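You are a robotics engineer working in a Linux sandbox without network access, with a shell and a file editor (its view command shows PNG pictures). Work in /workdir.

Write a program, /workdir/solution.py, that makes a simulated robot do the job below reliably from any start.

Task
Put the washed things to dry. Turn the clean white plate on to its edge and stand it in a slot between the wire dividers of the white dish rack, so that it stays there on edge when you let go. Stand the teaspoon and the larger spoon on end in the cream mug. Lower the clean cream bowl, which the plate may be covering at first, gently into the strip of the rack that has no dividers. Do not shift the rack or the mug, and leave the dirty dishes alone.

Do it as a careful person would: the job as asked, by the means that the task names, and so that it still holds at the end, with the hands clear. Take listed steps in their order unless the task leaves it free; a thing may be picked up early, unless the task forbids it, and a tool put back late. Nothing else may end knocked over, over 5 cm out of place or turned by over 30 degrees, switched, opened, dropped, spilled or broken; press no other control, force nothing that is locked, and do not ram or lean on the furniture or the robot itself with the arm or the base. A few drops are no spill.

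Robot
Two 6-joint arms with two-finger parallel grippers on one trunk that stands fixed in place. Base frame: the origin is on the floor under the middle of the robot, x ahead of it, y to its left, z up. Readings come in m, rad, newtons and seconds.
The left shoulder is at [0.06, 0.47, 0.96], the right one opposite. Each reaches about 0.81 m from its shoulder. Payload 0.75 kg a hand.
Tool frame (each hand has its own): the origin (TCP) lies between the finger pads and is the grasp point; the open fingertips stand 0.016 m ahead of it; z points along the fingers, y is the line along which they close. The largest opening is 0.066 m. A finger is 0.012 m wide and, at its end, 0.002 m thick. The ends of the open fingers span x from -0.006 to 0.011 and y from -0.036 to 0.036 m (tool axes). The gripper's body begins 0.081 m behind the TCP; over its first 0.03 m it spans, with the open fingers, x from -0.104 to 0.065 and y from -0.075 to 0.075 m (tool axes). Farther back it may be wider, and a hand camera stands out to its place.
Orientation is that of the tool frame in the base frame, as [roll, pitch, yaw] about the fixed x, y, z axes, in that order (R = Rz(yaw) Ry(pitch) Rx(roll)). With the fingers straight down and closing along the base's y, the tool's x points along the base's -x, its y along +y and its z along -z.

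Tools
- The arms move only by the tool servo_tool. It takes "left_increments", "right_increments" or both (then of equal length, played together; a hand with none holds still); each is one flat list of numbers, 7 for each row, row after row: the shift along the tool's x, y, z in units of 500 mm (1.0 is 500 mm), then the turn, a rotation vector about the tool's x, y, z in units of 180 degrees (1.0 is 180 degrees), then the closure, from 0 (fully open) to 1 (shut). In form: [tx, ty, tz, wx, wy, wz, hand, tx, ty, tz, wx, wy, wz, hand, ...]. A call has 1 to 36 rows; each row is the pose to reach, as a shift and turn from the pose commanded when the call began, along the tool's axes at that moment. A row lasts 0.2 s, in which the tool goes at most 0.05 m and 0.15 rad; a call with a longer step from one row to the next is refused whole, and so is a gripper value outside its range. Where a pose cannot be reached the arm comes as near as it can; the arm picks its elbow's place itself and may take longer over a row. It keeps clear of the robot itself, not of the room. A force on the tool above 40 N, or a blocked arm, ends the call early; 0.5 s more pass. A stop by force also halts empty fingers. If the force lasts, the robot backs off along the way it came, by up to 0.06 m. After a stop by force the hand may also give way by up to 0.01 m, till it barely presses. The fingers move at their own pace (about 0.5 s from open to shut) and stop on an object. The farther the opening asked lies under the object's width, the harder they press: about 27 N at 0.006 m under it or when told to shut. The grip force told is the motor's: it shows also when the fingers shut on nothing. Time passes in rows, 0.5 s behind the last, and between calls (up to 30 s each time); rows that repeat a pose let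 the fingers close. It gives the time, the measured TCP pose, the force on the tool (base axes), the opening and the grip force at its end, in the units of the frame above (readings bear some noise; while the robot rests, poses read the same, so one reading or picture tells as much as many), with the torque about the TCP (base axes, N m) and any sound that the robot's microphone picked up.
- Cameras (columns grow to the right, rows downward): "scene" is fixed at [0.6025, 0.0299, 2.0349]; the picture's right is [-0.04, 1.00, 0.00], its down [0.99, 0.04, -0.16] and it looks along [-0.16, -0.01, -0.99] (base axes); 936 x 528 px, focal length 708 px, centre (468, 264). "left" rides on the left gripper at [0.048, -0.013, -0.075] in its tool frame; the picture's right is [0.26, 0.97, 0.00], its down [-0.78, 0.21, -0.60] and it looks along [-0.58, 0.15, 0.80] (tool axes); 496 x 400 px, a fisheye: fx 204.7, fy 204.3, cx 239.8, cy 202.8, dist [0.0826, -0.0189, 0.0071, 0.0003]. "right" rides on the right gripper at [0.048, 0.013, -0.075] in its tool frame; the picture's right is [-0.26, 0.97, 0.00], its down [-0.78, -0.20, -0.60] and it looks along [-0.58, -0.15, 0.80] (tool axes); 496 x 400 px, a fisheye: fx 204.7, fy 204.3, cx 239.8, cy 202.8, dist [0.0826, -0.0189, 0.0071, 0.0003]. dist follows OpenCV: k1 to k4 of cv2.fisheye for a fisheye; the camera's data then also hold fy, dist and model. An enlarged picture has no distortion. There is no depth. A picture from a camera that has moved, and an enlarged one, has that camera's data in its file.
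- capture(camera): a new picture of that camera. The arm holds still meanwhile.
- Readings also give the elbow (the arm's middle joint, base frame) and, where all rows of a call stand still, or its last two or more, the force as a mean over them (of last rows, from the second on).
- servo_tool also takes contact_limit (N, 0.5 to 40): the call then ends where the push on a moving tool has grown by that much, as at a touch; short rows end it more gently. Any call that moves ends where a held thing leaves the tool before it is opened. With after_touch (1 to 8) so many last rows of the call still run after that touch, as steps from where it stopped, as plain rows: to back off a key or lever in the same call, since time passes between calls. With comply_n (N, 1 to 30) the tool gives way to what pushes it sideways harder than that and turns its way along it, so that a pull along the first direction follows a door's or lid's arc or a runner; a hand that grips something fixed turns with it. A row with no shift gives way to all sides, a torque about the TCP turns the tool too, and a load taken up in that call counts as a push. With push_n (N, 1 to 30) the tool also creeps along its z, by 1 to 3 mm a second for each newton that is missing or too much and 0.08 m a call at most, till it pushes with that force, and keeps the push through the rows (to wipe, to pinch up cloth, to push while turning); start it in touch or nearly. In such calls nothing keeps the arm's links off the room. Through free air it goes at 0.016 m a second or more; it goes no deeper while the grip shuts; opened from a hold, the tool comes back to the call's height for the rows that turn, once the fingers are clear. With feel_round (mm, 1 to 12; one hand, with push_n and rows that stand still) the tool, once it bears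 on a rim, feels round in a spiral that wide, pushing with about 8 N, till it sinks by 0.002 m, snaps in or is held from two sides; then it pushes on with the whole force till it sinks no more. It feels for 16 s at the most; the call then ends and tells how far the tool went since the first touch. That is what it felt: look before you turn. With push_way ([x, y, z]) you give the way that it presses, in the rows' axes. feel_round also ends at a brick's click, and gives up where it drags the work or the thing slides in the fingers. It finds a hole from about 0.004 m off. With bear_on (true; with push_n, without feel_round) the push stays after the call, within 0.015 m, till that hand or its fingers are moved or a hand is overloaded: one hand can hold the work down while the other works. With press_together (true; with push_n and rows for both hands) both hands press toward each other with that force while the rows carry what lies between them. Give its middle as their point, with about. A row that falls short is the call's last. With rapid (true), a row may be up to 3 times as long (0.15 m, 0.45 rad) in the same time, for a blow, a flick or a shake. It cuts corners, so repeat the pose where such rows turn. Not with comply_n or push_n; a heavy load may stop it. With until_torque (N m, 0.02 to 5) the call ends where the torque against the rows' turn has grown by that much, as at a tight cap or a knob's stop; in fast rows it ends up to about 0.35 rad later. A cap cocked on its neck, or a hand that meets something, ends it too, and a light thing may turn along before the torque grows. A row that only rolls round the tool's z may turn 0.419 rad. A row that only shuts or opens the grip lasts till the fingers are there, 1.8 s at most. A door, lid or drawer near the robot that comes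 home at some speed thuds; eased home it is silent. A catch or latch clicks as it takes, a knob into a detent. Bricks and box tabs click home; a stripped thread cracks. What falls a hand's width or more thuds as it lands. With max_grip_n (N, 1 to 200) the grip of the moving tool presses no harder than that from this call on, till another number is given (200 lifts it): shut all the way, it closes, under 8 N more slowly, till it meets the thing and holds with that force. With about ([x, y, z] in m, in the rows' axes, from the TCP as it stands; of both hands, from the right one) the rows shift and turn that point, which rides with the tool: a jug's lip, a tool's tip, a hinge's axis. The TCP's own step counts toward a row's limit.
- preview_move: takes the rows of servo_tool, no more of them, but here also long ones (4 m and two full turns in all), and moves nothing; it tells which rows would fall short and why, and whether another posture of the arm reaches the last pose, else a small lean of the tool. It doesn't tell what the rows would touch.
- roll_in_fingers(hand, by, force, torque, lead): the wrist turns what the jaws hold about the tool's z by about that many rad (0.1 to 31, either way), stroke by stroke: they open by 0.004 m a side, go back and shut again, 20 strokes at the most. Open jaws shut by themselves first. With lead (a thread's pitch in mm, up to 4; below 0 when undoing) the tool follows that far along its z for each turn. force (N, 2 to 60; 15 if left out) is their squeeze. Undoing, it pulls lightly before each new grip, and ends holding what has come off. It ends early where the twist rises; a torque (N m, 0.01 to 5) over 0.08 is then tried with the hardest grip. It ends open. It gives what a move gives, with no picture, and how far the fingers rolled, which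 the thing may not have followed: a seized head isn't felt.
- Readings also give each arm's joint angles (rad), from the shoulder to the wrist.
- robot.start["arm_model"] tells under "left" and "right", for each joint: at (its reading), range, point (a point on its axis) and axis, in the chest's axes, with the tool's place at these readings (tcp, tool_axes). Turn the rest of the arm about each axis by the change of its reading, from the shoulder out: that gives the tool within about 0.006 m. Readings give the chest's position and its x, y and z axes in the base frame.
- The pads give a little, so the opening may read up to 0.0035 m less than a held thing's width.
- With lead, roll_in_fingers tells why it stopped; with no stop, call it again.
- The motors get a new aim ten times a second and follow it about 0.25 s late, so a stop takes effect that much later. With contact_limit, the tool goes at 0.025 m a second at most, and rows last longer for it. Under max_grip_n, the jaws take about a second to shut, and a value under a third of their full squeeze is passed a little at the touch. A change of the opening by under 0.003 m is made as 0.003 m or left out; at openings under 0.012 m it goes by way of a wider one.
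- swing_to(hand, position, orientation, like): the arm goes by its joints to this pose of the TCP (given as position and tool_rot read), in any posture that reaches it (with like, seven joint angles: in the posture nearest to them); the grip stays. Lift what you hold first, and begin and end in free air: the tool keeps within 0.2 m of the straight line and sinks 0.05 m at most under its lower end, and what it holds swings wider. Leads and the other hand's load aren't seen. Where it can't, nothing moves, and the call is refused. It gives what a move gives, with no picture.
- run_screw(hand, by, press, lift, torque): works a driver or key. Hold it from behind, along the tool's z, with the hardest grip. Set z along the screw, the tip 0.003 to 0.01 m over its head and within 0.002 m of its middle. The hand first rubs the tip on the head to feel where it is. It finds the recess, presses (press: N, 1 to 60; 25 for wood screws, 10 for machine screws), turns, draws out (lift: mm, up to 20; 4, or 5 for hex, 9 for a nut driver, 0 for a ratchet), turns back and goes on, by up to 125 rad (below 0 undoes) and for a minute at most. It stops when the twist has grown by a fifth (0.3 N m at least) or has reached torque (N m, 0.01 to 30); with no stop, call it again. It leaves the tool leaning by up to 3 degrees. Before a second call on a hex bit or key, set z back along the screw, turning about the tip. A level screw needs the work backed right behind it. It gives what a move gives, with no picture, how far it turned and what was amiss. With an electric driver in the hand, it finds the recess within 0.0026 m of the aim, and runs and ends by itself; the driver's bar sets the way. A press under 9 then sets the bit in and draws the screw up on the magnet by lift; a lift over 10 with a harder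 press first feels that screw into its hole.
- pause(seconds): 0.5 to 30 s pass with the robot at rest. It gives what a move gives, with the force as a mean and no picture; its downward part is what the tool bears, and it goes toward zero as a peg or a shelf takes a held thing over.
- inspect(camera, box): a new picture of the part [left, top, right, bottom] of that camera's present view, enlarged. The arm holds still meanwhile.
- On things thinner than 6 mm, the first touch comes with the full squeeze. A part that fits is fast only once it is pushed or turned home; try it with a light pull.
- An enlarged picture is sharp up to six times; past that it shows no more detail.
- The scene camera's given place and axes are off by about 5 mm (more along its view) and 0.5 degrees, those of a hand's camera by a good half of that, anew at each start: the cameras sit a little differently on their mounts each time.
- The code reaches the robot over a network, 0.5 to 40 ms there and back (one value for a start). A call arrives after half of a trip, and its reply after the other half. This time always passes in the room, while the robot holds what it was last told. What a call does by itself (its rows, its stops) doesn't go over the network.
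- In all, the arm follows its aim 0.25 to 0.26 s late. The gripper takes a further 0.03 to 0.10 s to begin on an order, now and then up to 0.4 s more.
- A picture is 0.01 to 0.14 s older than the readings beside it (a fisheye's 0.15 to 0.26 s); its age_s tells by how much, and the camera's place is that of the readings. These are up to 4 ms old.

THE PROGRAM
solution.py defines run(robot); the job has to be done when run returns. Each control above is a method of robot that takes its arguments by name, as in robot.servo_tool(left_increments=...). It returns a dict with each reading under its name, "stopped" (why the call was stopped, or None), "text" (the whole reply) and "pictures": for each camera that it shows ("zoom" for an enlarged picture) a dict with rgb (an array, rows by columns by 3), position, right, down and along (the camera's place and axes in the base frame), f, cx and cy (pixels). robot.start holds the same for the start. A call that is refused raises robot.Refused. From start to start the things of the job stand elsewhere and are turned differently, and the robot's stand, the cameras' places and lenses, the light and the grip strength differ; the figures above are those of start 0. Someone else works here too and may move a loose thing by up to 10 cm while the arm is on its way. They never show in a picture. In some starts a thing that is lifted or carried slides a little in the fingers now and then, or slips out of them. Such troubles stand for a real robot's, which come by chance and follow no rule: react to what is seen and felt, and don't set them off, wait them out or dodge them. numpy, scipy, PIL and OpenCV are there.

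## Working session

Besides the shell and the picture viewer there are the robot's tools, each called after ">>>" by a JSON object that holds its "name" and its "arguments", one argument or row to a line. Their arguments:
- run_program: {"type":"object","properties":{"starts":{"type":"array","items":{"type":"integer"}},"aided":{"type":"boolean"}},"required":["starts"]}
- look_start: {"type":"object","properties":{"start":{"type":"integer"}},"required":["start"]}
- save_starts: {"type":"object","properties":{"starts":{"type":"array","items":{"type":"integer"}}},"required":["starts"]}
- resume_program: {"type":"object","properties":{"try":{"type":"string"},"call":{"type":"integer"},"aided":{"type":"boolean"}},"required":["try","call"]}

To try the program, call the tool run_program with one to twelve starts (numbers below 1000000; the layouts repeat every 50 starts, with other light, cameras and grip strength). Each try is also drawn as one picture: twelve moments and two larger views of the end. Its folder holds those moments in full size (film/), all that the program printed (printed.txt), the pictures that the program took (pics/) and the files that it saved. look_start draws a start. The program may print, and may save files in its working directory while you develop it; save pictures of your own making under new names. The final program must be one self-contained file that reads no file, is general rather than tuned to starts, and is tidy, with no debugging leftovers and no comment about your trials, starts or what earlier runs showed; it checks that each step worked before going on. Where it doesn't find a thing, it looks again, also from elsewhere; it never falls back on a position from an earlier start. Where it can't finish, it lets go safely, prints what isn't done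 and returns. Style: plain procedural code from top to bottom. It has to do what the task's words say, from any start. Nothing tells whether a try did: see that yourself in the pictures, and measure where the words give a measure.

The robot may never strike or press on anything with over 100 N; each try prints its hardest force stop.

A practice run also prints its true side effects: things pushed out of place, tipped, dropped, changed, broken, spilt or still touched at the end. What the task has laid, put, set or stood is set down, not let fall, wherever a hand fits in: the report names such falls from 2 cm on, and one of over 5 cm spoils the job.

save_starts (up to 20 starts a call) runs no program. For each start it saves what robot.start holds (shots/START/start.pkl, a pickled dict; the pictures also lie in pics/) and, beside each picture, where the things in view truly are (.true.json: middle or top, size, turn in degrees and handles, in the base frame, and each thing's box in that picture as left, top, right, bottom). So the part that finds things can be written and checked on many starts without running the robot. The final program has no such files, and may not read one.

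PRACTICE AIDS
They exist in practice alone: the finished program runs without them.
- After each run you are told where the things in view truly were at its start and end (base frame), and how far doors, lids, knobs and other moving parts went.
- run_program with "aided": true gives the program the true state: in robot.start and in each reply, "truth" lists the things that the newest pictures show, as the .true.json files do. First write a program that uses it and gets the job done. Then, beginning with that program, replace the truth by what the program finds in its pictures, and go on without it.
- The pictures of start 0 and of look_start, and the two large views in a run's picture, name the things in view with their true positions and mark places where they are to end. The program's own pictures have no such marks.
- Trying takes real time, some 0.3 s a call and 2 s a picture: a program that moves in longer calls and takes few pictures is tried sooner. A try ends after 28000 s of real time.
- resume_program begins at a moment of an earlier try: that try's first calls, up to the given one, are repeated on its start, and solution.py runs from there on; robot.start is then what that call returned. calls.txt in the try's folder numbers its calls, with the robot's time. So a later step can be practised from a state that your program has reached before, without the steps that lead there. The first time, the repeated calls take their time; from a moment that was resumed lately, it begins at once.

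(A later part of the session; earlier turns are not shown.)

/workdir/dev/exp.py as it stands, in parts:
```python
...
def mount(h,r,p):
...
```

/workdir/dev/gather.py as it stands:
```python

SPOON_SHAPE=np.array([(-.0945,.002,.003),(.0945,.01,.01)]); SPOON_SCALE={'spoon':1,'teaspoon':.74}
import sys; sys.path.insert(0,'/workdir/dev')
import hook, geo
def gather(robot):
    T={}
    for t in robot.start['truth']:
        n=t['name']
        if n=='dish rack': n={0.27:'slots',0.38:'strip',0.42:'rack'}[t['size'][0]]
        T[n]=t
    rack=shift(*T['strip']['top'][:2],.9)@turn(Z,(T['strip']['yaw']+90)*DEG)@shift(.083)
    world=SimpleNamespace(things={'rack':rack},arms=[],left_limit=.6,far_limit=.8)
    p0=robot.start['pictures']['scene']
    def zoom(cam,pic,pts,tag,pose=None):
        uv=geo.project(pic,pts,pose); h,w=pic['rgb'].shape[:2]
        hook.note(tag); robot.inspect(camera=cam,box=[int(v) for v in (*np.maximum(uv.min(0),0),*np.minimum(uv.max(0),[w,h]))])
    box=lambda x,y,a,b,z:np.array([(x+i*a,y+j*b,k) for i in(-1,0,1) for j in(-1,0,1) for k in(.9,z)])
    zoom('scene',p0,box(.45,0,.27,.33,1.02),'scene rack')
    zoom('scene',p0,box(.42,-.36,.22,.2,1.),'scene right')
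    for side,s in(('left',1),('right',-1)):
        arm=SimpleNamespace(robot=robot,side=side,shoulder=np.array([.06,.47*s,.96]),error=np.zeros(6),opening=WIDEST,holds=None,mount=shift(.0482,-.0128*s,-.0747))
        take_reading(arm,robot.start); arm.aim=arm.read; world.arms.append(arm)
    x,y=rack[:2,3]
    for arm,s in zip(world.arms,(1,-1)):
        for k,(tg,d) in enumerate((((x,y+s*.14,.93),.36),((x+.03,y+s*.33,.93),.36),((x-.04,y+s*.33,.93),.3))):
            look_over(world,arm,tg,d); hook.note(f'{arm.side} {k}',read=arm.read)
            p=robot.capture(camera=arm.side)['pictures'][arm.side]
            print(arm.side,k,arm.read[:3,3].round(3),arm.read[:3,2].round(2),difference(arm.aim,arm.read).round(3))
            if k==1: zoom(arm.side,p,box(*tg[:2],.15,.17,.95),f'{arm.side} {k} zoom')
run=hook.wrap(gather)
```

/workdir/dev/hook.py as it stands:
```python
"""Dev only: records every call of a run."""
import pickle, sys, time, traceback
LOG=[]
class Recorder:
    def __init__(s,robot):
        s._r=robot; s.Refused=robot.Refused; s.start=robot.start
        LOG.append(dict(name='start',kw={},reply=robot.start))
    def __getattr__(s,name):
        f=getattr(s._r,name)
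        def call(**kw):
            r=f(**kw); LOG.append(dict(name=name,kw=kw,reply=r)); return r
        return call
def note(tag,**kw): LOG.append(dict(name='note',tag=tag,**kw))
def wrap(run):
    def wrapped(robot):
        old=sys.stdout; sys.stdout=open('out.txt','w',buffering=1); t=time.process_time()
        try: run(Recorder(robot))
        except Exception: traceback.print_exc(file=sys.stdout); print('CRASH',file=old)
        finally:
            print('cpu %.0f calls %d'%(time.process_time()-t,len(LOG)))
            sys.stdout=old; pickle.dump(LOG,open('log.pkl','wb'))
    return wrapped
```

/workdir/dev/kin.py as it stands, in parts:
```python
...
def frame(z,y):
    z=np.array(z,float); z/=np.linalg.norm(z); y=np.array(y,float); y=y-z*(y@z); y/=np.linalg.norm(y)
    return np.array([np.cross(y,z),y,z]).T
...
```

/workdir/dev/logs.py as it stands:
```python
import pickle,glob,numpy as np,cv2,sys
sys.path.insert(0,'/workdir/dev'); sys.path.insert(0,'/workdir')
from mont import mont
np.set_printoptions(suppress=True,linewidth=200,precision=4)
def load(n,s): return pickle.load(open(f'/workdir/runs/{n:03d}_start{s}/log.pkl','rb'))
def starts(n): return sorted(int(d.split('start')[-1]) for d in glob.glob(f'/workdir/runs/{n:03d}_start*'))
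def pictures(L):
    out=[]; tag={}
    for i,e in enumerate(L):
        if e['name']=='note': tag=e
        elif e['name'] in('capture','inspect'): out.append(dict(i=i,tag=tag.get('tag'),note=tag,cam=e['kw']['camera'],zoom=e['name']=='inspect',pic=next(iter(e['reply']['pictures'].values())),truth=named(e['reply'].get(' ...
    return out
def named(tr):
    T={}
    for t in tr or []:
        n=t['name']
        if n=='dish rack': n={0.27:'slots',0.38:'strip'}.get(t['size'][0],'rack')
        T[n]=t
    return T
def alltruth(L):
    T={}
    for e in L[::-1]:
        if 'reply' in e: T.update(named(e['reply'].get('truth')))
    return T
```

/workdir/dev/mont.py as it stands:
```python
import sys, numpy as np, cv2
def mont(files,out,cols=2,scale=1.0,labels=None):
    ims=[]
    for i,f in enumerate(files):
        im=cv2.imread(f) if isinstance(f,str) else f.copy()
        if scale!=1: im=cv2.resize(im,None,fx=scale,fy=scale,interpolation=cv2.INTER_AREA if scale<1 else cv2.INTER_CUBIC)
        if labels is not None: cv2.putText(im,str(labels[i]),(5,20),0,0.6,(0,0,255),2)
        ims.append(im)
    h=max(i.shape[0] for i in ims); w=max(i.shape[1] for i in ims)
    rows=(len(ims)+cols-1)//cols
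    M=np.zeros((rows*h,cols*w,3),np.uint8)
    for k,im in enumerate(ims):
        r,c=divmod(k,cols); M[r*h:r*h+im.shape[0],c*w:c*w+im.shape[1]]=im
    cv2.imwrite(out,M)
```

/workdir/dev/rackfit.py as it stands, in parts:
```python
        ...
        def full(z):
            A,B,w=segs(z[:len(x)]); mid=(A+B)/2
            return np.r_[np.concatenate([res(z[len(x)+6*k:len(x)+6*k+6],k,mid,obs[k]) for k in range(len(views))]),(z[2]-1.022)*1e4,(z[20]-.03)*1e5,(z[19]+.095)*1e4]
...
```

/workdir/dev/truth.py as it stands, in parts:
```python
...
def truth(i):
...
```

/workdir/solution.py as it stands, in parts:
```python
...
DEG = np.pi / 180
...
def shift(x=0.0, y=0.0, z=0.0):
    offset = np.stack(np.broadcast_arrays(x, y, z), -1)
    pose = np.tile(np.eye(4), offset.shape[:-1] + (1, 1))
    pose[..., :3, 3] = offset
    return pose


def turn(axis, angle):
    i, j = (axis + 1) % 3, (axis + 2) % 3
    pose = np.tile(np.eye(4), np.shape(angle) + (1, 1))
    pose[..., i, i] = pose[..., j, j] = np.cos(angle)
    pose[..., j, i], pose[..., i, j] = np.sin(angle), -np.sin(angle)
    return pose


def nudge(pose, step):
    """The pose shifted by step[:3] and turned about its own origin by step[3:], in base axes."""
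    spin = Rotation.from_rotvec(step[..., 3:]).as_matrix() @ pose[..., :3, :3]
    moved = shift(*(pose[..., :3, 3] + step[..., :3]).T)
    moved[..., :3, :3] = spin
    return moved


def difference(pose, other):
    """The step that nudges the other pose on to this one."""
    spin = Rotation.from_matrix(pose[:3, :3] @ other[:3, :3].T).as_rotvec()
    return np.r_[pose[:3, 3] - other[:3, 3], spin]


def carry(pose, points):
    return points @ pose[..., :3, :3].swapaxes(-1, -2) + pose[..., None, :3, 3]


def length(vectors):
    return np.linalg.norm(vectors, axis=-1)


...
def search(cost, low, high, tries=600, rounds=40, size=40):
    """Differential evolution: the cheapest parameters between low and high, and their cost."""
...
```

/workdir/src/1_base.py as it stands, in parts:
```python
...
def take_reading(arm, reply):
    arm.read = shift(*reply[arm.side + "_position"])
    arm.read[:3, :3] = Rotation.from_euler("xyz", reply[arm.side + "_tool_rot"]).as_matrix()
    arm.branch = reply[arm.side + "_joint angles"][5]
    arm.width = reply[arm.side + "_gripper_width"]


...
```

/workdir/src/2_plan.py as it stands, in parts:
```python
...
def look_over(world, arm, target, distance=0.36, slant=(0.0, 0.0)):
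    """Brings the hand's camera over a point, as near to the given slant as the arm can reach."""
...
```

View /workdir/view/a.png

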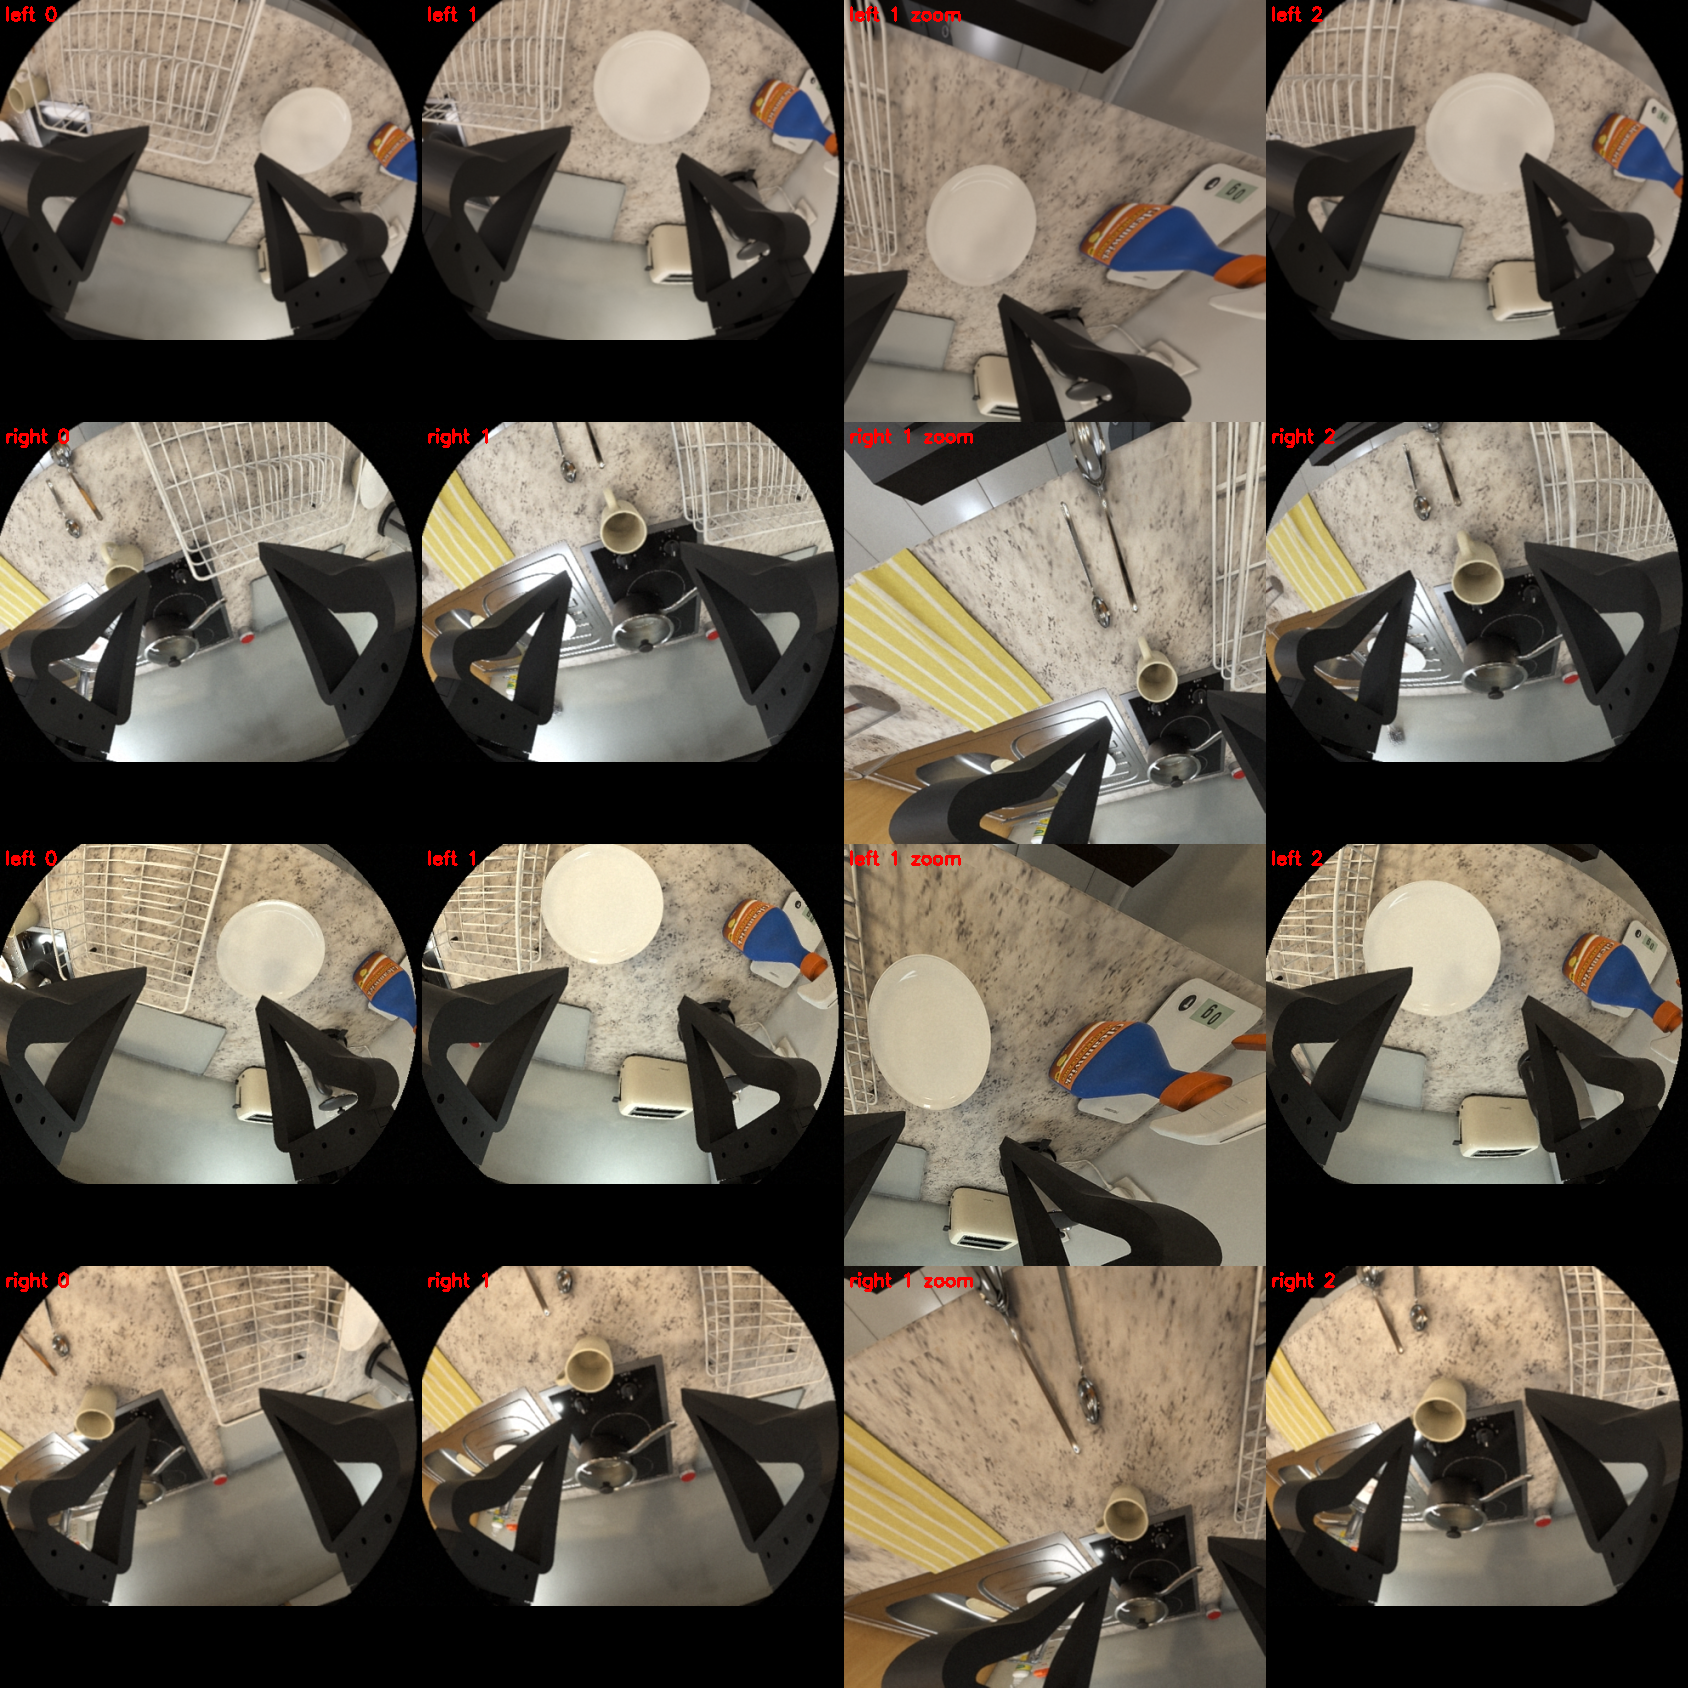

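```bash
cd /workdir
cd src; cat > 0_shapes.py <<'E'


# ---------------------------------------------------------------------------------- the things
# Frames: the rack's and the mug's lie on the counter under their middles, x toward the dividers or
# the handle. The plate's and the bowl's lie in the middle of the rim, z out of the hollow. A
# spoon's lies on the counter under its middle, x toward its bowl.

def strokes(corners, spacing):
    """A line through corners, cut into short strokes (count, 2, 3)."""
    corners = np.array(corners, float)
    run = np.r_[0, length(np.diff(corners, axis=0)).cumsum()]
    cuts = np.linspace(0, run[-1], int(run[-1] / spacing) + 2)
    points = np.stack([np.interp(cuts, run, column) for column in corners.T], -1)
    return np.stack([points[:-1], points[1:]], 1)


def ring(radius, z, count):
    angle = np.linspace(0, 2 * np.pi, count + 1)
    points = np.c_[radius * np.cos(angle), radius * np.sin(angle), np.full(count + 1, z)]
    return np.stack([points[:-1], points[1:]], 1)


def rack_wires():
    wires = []
    for a, b, z in ((.157, .207, .122), (.1553, .2052, .073), (.1518, .2017, .022)):
        for side in (-1, 1):
            wires += [strokes([(side * a, -.18, z), (side * a, .18, z)], .03),
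                      strokes([(-.13, side * b, z), (.13, side * b, z)], .02)]
    wires += [strokes([(a, -.19, .0184), (a, .19, .0184)], .05) for a in (-.088, -.003, .099)]
    for b in np.r_[-.175, -.145, DIVIDERS]:
        wires.append(strokes([(-.135, b, .0214), (.135, b, .0214)], .05))
        wires += [strokes([(side * .1506, b, .035), (side * .1566, b, .115)], .05) for side in (-1, 1)]
    for b in DIVIDERS:
        wires.append(strokes([(.015, b, .0905), (.081, b, .0905)], .025))
        wires += [strokes([(a, b, .03), (a, b, .07)], .05) for a in (-.003, .099)]
    return np.vstack(wires)


def spoon_outline(scale):
    """The edges of a spoon's handle and of its bowl."""
    along, height, half_width = SPOON_SHAPE.T * scale
    sides = [np.c_[along, side * half_width, height] for side in (1, -1)]
    neck = half_width[1:].argmin() + 1
    handle = np.vstack([sides[0][neck::-1], sides[1][:neck + 1]])
    bowl = np.vstack([sides[0][neck + 1:], sides[1][:neck:-1]])
    return [strokes(handle, 0.005 * scale), strokes(bowl, 0.004 * scale)]


DIVIDERS = -0.095 + 0.03 * np.arange(10)
# Place along the large spoon, height over the counter and half width.
SPOON_SHAPE = np.array([(-94.5, 2, 2.5), (-90, 2, 5.2), (-80, 2.5, 5.8), (-60, 3.5, 5.8), (-30, 8, 4.8),
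                        (0, 13, 3.5), (27, 16, 2.4), (35, 14, 3.5), (39, 14, 10), (46, 13.5, 15.5),
                        (54, 13, 18.5), (63, 12.5, 19.5), (73, 12, 18), (83, 11.5, 14), (91, 11, 8),
                        (94.5, 11, 3)]) / 1000
SPOON_SCALE = {"teaspoon": 0.74, "spoon": 1.0}
OUTLINES = {"rack": [rack_wires()],
            "plate": [ring(0.0995, -0.001, 90)],
            "bowl": [ring(0.0748, -0.002, 72)],
            "mug": [np.vstack([ring(0.039, 0.094, 40), ring(0.035, 0.094, 40)])],
            "teaspoon": spoon_outline(SPOON_SCALE["teaspoon"]),
            "spoon": spoon_outline(SPOON_SCALE["spoon"])}
E
cat > 3_see.py <<'E'


# ---------------------------------------------------------------------------------- pictures

def make_view(picture, pose=None):
    """A picture with its camera's pose, which by default is the one that the robot tells."""
    if pose is None:
        pose = shift(*picture["position"])
        axes = np.array([picture["right"], picture["down"], picture["along"]]).T
        pose[:3, :3] = Rotation.from_matrix(axes).as_matrix()
    return SimpleNamespace(picture=picture, image=picture["rgb"].astype(np.float32), pose=pose, fields={})


def project(view, points):
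    """Pixels, as column + 1j * row, of points in the camera's frame."""
    lens = view.picture
    x, y, z = np.moveaxis(points.astype(np.float32), -1, 0)
    if lens.get("model") == "fisheye":
        radius = np.hypot(x, y) + 1e-9
        angle = np.arctan2(radius, z)
        scale = angle / radius * np.polyval(np.r_[lens["dist"][::-1], 1].astype(np.float32), angle * angle)
    else:
        scale = 1 / np.maximum(z, 1e-3)
    pixels = lens["f"] * x * scale + lens["cx"] - 0.5
    return (pixels + 1j * (lens.get("fy", lens["f"]) * y * scale + lens["cy"] - 0.5)).astype(np.complex64)


def pixels_of(view, points):
    return project(view, carry(np.linalg.inv(view.pose), points))


def sample(image, pixels):
    return cv2.remap(image, pixels.real.copy(), pixels.imag.copy(), cv2.INTER_LINEAR)


def line_field(image, blur, wires):
    """Where edges, or bright wires, run: their direction at double angle, and what isn't dark."""
    smooth = cv2.GaussianBlur(image, (0, 0), blur)
    if wires:
        xx, yy, xy = (cv2.Sobel(smooth[..., 2], -1, *order) for order in ((2, 0), (0, 2), (1, 1)))
        lines = xx - yy + 2j * xy
        lines *= np.clip(-(xx + yy) / (abs(lines) + 1e-6) + 0.5, 0, 1)
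    else:
        lines = -((cv2.Sobel(smooth, -1, 1, 0) + 1j * cv2.Sobel(smooth, -1, 0, 1)) ** 2).sum(-1)
        lines /= np.sqrt(abs(lines)) + 1e-6
    grey = image.mean(-1)
    lit = cv2.dilate(np.uint8(grey > 0.4 * np.percentile(grey, 90)), np.ones((7, 7))) > 0
    lines *= lit / (abs(lines) + 2 * np.median(abs(lines[lit])) + 1e-6) if lit.any() else 0
    return np.dstack([lines.real, lines.imag, lit]).astype(np.float32)


def agreement(view, outline, poses, blur=1.0):
    """How well an outline at each of these poses lies on the picture's lines, from 0 to 1."""
    kind = blur, outline is OUTLINES["rack"][0]
    if kind not in view.fields:
        view.fields[kind] = line_field(view.image, *kind)
    to_camera = (np.linalg.inv(view.pose) @ poses).reshape(-1, 4, 4).astype(np.float32)
    ends = project(view, carry(to_camera, outline.reshape(-1, 3).astype(np.float32)))
    found = sample(view.fields[kind], (ends[:, ::2] + ends[:, 1::2]) / 2)
    way = (ends[:, 1::2] - ends[:, ::2]) ** 2
    match = (found[..., 0] * way.real + found[..., 1] * way.imag) / (abs(way) + 0.1)
    return match.sum(-1) / np.maximum(found[..., 2].sum(-1), 0.6 * len(outline))


def likeness(views, parts, poses, blur=1.0):
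    """Agreement over several pictures, in which an outline's worst part counts most."""
    scores = np.mean([[agreement(view, part, poses, blur) for part in parts] for view in views], 0)
    return (scores.mean(0) + scores.min(0)) / 2


def fit(views, parts, poses_for, spread, blur=1.0, tries=600, rounds=40):
    """The pose that fits the pictures best, of those that parameters within the spread give."""
    spread = np.array(spread)

    def cost(choice):
        straying = ((choice.T / spread) ** 2).mean(-1)
        return 0.03 * straying - likeness(views, parts, poses_for(choice), blur)

    pose = poses_for(search(cost, -spread, spread, tries, rounds)[0])
    return pose, likeness(views, parts, pose, blur)[0]


def scan(view, name, height, area, step, yaws):
    """The likeliest level poses of a thing within an area (x from, x to, y from, y to)."""
    parts = OUTLINES[name]
    border = int(length(np.vstack(parts)[..., :2]).max() / step) + 2
    xs, ys = (np.arange(low, high, step) for low, high in (area[:2], area[2:]))
    grid = np.meshgrid(ys[0] + step * np.arange(-border, len(ys) + border),
                       xs[0] + step * np.arange(-border, len(xs) + border))[::-1]
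    layers = {}

    def layer(z):
        if z not in layers:
            pixels = pixels_of(view, np.dstack([*grid, np.full_like(grid[0], height + z)]))
            field = line_field(sample(cv2.GaussianBlur(view.image, (0, 0), 0.8), pixels), 0.8, name == "rack")
            layers[z] = field[..., 0] + 1j * field[..., 1]
        return layers[z]

    best, best_yaw = np.zeros((2, len(xs), len(ys)))
    for yaw in yaws:
        scores = np.zeros((len(parts), len(xs), len(ys)), np.float32)
        for score, part in zip(scores, parts):
            level = carry(turn(Z, yaw), part[abs(part[:, 1, Z] - part[:, 0, Z]) < 0.003][::2])
            for middle, way in zip(level.mean(1), level[:, 1] - level[:, 0]):
                i, j = np.round(middle[:2] / step).astype(int) + border
                weight = np.complex64(np.exp(-2j * np.arctan2(way[X], way[Y])) / len(level))
                score += (layer(round(middle[Z] / 0.006) * 0.006)[i:i + len(xs), j:j + len(ys)] * weight).real
        total = scores.mean(0) + scores.min(0)
        best_yaw[total > best] = yaw
        best = np.maximum(best, total)
    peaks = np.argwhere((best == cv2.dilate(best, np.ones((5, 5)))) & (best > 0))
    peaks = peaks[np.argsort(-best[tuple(peaks.T)])[:4]]
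    return [shift(xs[i], ys[j], height) @ turn(Z, best_yaw[i, j]) for i, j in peaks]
E
cat > ../dev/build.py <<'E'
import sys,importlib.util
ORDER=['1_base','0_shapes','2_plan','3_see','4_find','5_job']
import os
def source(): return ''.join(open(f'/workdir/src/{n}.py').read() for n in ORDER if os.path.exists(f'/workdir/src/{n}.py'))
def module():
    open('/tmp/prog.py','w').write(source()); sp=importlib.util.spec_from_file_location('prog','/tmp/prog.py'); m=importlib.util.module_from_spec(sp); sp.loader.exec_module(m); return m
if __name__=='__main__':
    open('/workdir/solution.py','w').write(source()+''.join(open(f'/workdir/dev/{n}.py').read() for n in sys.argv[1:]))
E
cd ..; cat > dev/t_rack.py <<'E'
import sys,time; sys.path.insert(0,'/workdir/dev')
from logs import *; from truth import truth; import build; S=build.module(); globals().update({k:v for k,v in vars(S).items() if k[0]!='_'})
for s in map(int,sys.argv[1:]):
    d=pickle.load(open(f'/workdir/shots/{s}/start.pkl','rb')); v=make_view(d['pictures']['scene']); T=truth(s)['strip']
    tr=shift(*T['top'][:2],.9)@turn(Z,(T['yaw']+90)*DEG)@shift(.083); t=time.time()
    C=scan(v,'rack',.9,(.25,.7,-.35,.35),.004,np.arange(0,360,2)*DEG); t1=time.time()-t
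    R=[fit([v],OUTLINES['rack'],lambda x:nudge(c,x.T),[.02,.02,.02,.08,.08,.05],1.2,1500,60) for c in C]
    k=np.argmax([r[1] for r in R]); e=difference(R[k][0],tr)
    print(s,k,np.round([r[1] for r in R],2),(e[:3]*1000).round(),np.degrees(e[3:]).round(1),'%.1f %.1f'%(t1,time.time()-t),flush=True)
E
export OMP_NUM_THREADS=1 OPENBLAS_NUM_THREADS=1; (python3 dev/t_rack.py $(seq 0 19) > /tmp/a.txt & sleep 1; python3 dev/t_rack.py $(seq 20 39) > /tmp/b.txt; wait); cat /tmp/a.txt /tmp/b.txt
```

```text
0 1 [0.77 0.77 0.5  0.5 ] [9. 2. 2.] [ 0.2 -0.2 -0.7] 0.7 1.0
1 0 [0.74 0.54 0.49 0.5 ] [-7. -1. 10.] [-0.   0.1  0.7] 0.7 1.0
2 0 [0.75 0.6  0.75 0.66] [-1. -5. -6.] [-0.2  0.2 -0.1] 0.8 1.0
3 0 [0.73 0.46 0.42 0.51] [-2.  0.  1.] [0.4 0.2 0.5] 0.7 0.9
4 0 [0.72 0.66 0.42 0.43] [ 2. -2.  4.] [ 0.2 -0.2 -0.1] 0.7 0.9
5 0 [0.56 0.43 0.55 0.39] [-2. -2.  4.] [0.1 0.  0.4] 0.7 0.9
6 0 [0.74 0.45 0.42 0.5 ] [-0. 10.  2.] [0.7 0.2 0.5] 0.7 0.9
7 0 [0.7  0.7  0.48 0.54] [  3.  -7. -15.] [ 1.1  0.6 -0.2] 0.7 0.9
8 0 [0.81 0.62 0.78 0.78] [-6. -8. -1.] [-0.2 -0.3  0.3] 0.7 0.9
9 0 [0.75 0.57 0.75 0.51] [ 2. -5. -8.] [1.2 0.9 0.6] 0.7 0.9
10 0 [0.81 0.6  0.81 0.81] [-8. -6.  7.] [-0.2  0.2  0.4] 0.7 0.9
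11 2 [0.7  0.51 0.7  0.39] [ 2. -5. -1.] [ 0.3 -3.4 -0.1] 0.7 1.0
12 2 [0.45 0.36 0.45 0.45] [ 6.  5. -5.] [ 0.  -0.6  0.1] 0.7 0.9
13 0 [0.74 0.48 0.48 0.51] [ 5. -8. 15.] [-0.  -0.3  0.2] 0.7 1.0
14 0 [0.74 0.53 0.55 0.45] [0. 6. 5.] [ 0.2  0.5 -0.2] 0.7 1.0
15 0 [0.73 0.49 0.53 0.73] [-7.  1.  5.] [0.9 0.2 0.3] 0.7 1.0
16 0 [0.53 0.44 0.53 0.44] [-7.  7. -2.] [0.5 0.7 0.7] 0.7 1.0
17 2 [0.77 0.46 0.77 0.52] [ 3. -6.  0.] [ 0.1 -0.6 -0.2] 0.7 1.0
18 0 [0.62 0.53 0.5  0.46] [6. 6. 3.] [0.5 0.2 0.2] 0.7 1.0
19 0 [0.67 0.52 0.39 0.51] [ 3. -4. -1.] [-0.6 -0.4  0.4] 0.7 0.9
20 0 [0.75 0.48 0.51 0.52] [ 9.  2. -7.] [ 0.9 -0.5  0.3] 0.8 1.1
21 0 [0.83 0.59 0.74 0.83] [ 4. -6.  1.] [ 0.3 -0.1 -0. ] 0.7 1.0
22 0 [0.73 0.57 0.73 0.57] [-6. 12.  8.] [1.4 0.5 0.1] 0.7 0.9
23 0 [0.72 0.71 0.5  0.45] [-1. -3. 12.] [1.  0.2 0.2] 0.7 1.0
24 1 [0.73 0.73 0.43 0.5 ] [-3. -9. -4.] [ 0.9  0.2 -0.3] 0.7 1.0
25 1 [0.29 0.45 0.25 0.44] [21. -5.  3.] [ 2.3 -2.4  3.1] 0.7 0.9
26 0 [0.81 0.76 0.59 0.55] [  4.  11. -10.] [ 0.7  0.5 -0.7] 0.7 0.9
27 2 [0.76 0.57 0.76 0.49] [12.  1. -2.] [-0.1 -0.1 -0.1] 0.7 0.9
28 1 [0.72 0.72 0.48 0.52] [ -9.   2. -11.] [1.3 0.4 0. ] 0.7 0.9
29 0 [0.7  0.41 0.48 0.43] [ -9.  10. -12.] [ 1.2  0.7 -0.1] 0.7 0.9
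30 1 [0.4  0.4  0.26 0.21] [  4. -12.  19.] [-0.2 -0.2 -0.4] 0.8 1.0
31 2 [0.74 0.74 0.74 0.53] [-6. 11.  1.] [ 0.5  0.6 -0.6] 0.8 1.1
32 0 [0.57 0.43 0.57 0.48] [ -2.  -5. -12.] [0.4 0.5 0.2] 0.8 1.0
33 0 [0.46 0.46 0.25 0.36] [-6.  7.  2.] [0.5 0.2 0.7] 0.7 1.0
34 2 [0.51 0.5  0.73 0.25] [-4.  2.  9.] [0.4 0.1 0.1] 0.8 1.0
35 0 [0.74 0.48 0.56 0.5 ] [-3.  1. -8.] [-0.1 -0.4  0.1] 0.7 1.0
36 1 [0.42 0.51 0.36 0.43] [4. 7. 7.] [ 1.  -0.4  1. ] 0.8 1.0
37 0 [0.61 0.4  0.42 0.37] [-2.  7. -3.] [-0.3  0.3  0.8] 0.7 1.0
38 1 [0.4  0.6  0.35 0.29] [-8.  2. -6.] [-0.2  0.7 -0.3] 0.7 1.0
39 0 [0.75 0.66 0.49 0.46] [ 0. -9. -7.] [ 0.1 -0.5 -0.1] 0.7 1.0
```

```bash
cd /workdir; cat > src/4_find.py <<'E'


# ---------------------------------------------------------------------------------- finding

def calibrate_mount(arm, picture):
    """Where the hand's camera sits on the tool, from the outline of the open fingertips."""
    flip = [1, 1 if arm.side == "right" else -1, 1]
    near = [(.012, .042, -.002), (.0086, .033, .016), (-.0018, .033, .016), (-.0024, .0325, -.009)]
    far = [(.012, -.0419, -.0045), (.0083, -.033, .016), (-.0019, -.033, .016), (-.0066, -.0337, -.002)]
    tips = np.vstack([strokes(pair, 0.002) for tip in (near, far) for pair in zip(tip, tip[1:])]) * flip
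    view = make_view(picture)
    view.image = 40 * np.log(view.image + 10)
    view.pose = np.linalg.inv(arm.read) @ view.pose
    view.pose[:3, 3] = np.array([0.0482, 0.0128, -0.0747]) * flip
    offset = fit([view], [tips], lambda step: shift(*step), [0.007] * 3, 0.8, 4000)[0]
    return np.linalg.inv(offset) @ view.pose
E
cat > dev/t_mount.py <<'E'
import sys,time; sys.path.insert(0,'/workdir/dev')
import exp
from logs import *; from truth import truth; import build; S=build.module(); globals().update({k:v for k,v in vars(S).items() if k[0]!='_'})
D=[]
for s in range(40):
    d=pickle.load(open(f'/workdir/shots/{s}/start.pkl','rb'))
    for h in('left','right'):
        arm=SimpleNamespace(side=h); take_reading(arm,d); m=calibrate_mount(arm,d['pictures'][h]); o=exp.mount(h,d,d['pictures'][h])
        D.append((m[:3,3]-o[0])*1000)
        if abs(D[-1]).max()>1: print(s,h,D[-1].round(1),(o[0]*1000).round(1))
print(np.mean(D,0),np.std(D,0))
E
python3 dev/t_mount.py
cat > dev/t_hand.py <<'E'
import sys,time; sys.path.insert(0,'/workdir/dev')
from logs import *; import build; S=build.module(); globals().update({k:v for k,v in vars(S).items() if k[0]!='_'})
def draw(v,parts,pose,im=None,k=2,col=(0,0,255)):
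    if im is None: im=cv2.resize(v.picture['rgb'][:,:,::-1].copy(),None,fx=k,fy=k,interpolation=cv2.INTER_CUBIC)
    for p in parts:
        u=pixels_of(v,carry(pose,p.mean(1)))
        for z in u: cv2.circle(im,(int((z.real+.5)*k*16-8),int((z.imag+.5)*k*16-8)),16,col,-1,cv2.LINE_AA,4)
    return im
if __name__=='__main__':
  n=int(sys.argv[1]); ims=[]
  for s in starts(n):
    L=load(n,s); P=pictures(L); d=L[0]['reply']
    v=make_view(d['pictures']['scene']); z=make_view(P[0]['pic'])
    C=scan(z,'rack',.9,(.25,.7,-.35,.35),.004,np.arange(0,360,2)*DEG)
    R=[fit([z],OUTLINES['rack'],lambda x:nudge(c,x.T),[.02,.02,.02,.1,.1,.05],2,1500,80) for c in C]; rack,sc=max(R,key=lambda r:r[1])
    print(s,'scene',rack[:3,3],np.degrees(rack[2,:2]),np.round([r[1] for r in R],2))
    for h in('left','right'):
        arm=SimpleNamespace(side=h); take_reading(arm,d); m=calibrate_mount(arm,d['pictures'][h])
        for p in P:
            if p['cam']!=h or p['zoom']: continue
            rd=p['note']['read']; v=make_view(p['pic'],m); out=[]
            for rep in range(3):
                t=time.time()
                T,sc=fit([v],OUTLINES['rack'],lambda x:np.linalg.inv(nudge(rd,x.T))@rack,[.02]*3+[.12]*3,1.5,12000,80)
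                e=difference(rack@np.linalg.inv(T),rd); print('  ',p['tag'],round(sc,2),(e[:3]*1000).round(1),np.degrees(e[3:]).round(1),'%.1f'%(time.time()-t),end='')
            print(); ims.append(draw(v,OUTLINES['rack'],T)[:480])
  mont(ims[:12],'/workdir/view/a.png',3,.65)
E
python3 dev/t_hand.py 11
```

```text
8 right [ 0.3 -0.  -1.2] [ 47.4  12.2 -66.5]
23 right [ 0.7  0.  -1.2] [ 48.4  17.4 -66.5]
[0.0586 0.0002 0.034 ] [0.1546 0.1114 0.4191]
4 scene [0.4033 0.0471 0.9044] [0.3324 0.1424] [0.73 0.67 0.44 0.52]
   left 0 0.63 [10.9  0.8  3.2] [ 2.3  3.3 -3.2] 0.3   left 0 0.63 [9.6 0.7 3.3] [ 2.3  3.1 -3.3] 0.3   left 0 0.63 [9.6 0.8 3.2] [ 2.3  3.  -3.3] 0.3
   left 1 0.53 [ 1.2 -5.   8.9] [ 1.3  2.3 -3.5] 0.3   left 1 0.53 [ 1.  -5.   8.9] [ 1.3  2.3 -3.5] 0.3   left 1 0.53 [ 1.1 -5.1  9.2] [ 1.3  2.3 -3.5] 0.3
   left 2 0.41 [15.4  0.4  8. ] [ 0.3  4.3 -3.9] 0.3   left 2 0.41 [15.7  0.3  7.5] [ 0.2  4.3 -3.9] 0.3   left 2 0.4 [-4.7 -2.9  5.5] [ 0.5  1.4 -2.7] 0.3
   right 0 0.74 [-1.3 -1.1  5.9] [ 0.9 -0.3 -0.4] 0.3   right 0 0.74 [-0.8 -1.   6.1] [ 0.8 -0.2 -0.4] 0.3   right 0 0.74 [-1.3 -1.   6.1] [ 0.8 -0.3 -0.5] 0.3
   right 1 0.56 [-2.8 -2.   6.5] [ 0.8 -0.8 -0.7] 0.4   right 1 0.56 [-2.7 -2.1  6.3] [ 0.8 -0.8 -0.7] 0.3   right 1 0.56 [-2.2 -2.2  6. ] [ 0.9 -0.7 -0.7] 0.3
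   right 2 0.41 [ 4.4 -2.   5.2] [ 0.7  0.3 -0.4] 0.3   right 2 0.41 [ 4.6 -2.1  5.2] [ 0.8  0.4 -0.4] 0.3   right 2 0.41 [ 4.9 -2.4  5. ] [ 0.8  0.4 -0.3] 0.3
11 scene [0.4178 0.0446 0.899 ] [ 0.8549 -4.0811] [0.69 0.69 0.35 0.51]
   left 0 0.67 [-3.2 -8.3  9.3] [ 1.6 -0.3 -1.4] 0.3   left 0 0.67 [-2.8 -8.6  9.7] [ 1.6 -0.2 -1.4] 0.3   left 0 0.67 [-2.8 -8.4  9.5] [ 1.6 -0.2 -1.4] 0.3
   left 1 0.5 [ -5.7 -11.3  13.2] [ 1.4 -0.6 -1. ] 0.3   left 1 0.5 [ -6.  -11.5  13.3] [ 1.5 -0.6 -1. ] 0.3   left 1 0.5 [ -5.5 -11.4  12.8] [ 1.4 -0.6 -1. ] 0.3
   left 2 0.26 [-0.3 -7.4 11.3] [ 1.  -0.1 -1.3] 0.3   left 2 0.26 [-0.  -7.3 11.6] [ 1.  -0.1 -1.4] 0.3   left 2 0.26 [-0.4 -7.3 11.8] [ 1.  -0.1 -1.3] 0.3
   right 0 0.66 [-7.6 -0.9  6.7] [ 1.2 -3.3 -0.2] 0.4   right 0 0.66 [-7.9 -1.1  7.5] [ 1.1 -3.2 -0.3] 0.3   right 0 0.66 [-7.7 -0.8  7.2] [ 1.1 -3.3 -0.2] 0.3
   right 1 0.52 [-7.3 -6.4  5. ] [ 0.8 -3.2 -0.2] 0.3   right 1 0.52 [-7.6 -6.2  4.7] [ 0.8 -3.3 -0.1] 0.3   right 1 0.52 [-7.2 -6.2  5.2] [ 0.7 -3.2 -0.2] 0.3
   right 2 0.34 [-9.9 -3.   0.1] [ 0.9 -4.  -0.5] 0.3   right 2 0.34 [-9.3 -3.5 -0.4] [ 1.1 -3.8 -0.5] 0.3   right 2 0.34 [-9.  -4.3  0.1] [ 1.2 -3.9 -0.2] 0.4
```

```bash
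cd /workdir; sed -i 's/\[0.007\] \* 3, 0.8, 4000/[0.008, 0.008, 0.012], 0.8, 6000/' src/4_find.py
python3 - <<'E'
s=open('/workdir/dev/gather.py').read()
s=s.replace("SPOON_SHAPE=np.array([(-.0945,.002,.003),(.0945,.01,.01)]); SPOON_SCALE={'spoon':1,'teaspoon':.74}\n","")
a=s.index("        for k,(tg,d)"); b=s.index("run=hook")
s=s[:a]+'''        for k,(tg,d) in enumerate((((x-.05,y+s*.08,.93),.40),((x-.06 if s<0 else x+.03,y+s*.35,.93),.37))):
            look_over(world,arm,tg,d,(.25,0)); hook.note(f'{arm.side} {k}',read=arm.read)
            r=robot.capture(camera=arm.side); p=r['pictures'][arm.side]; v=make_view(p)
            if k==1:
                for t in r['truth']:
                    if t['name'] in('mug','teaspoon'):
                        u=pixels_of(v,np.array([t['centre']]))[0]; hook.note(t['name']+' zoom',read=arm.read)
                        robot.inspect(camera=arm.side,box=[int(c) for c in(max(u.real-65,0),max(u.imag-65,0),u.real+65,max(u.imag+65,60))])
        if s>0: look_over(world,arm,(x+.03,y+.35,.93),.33)
'''+s[b:]
open('/workdir/dev/gather.py','w').write(s)
E
python3 dev/build.py gather
```

```text
(no output)
```

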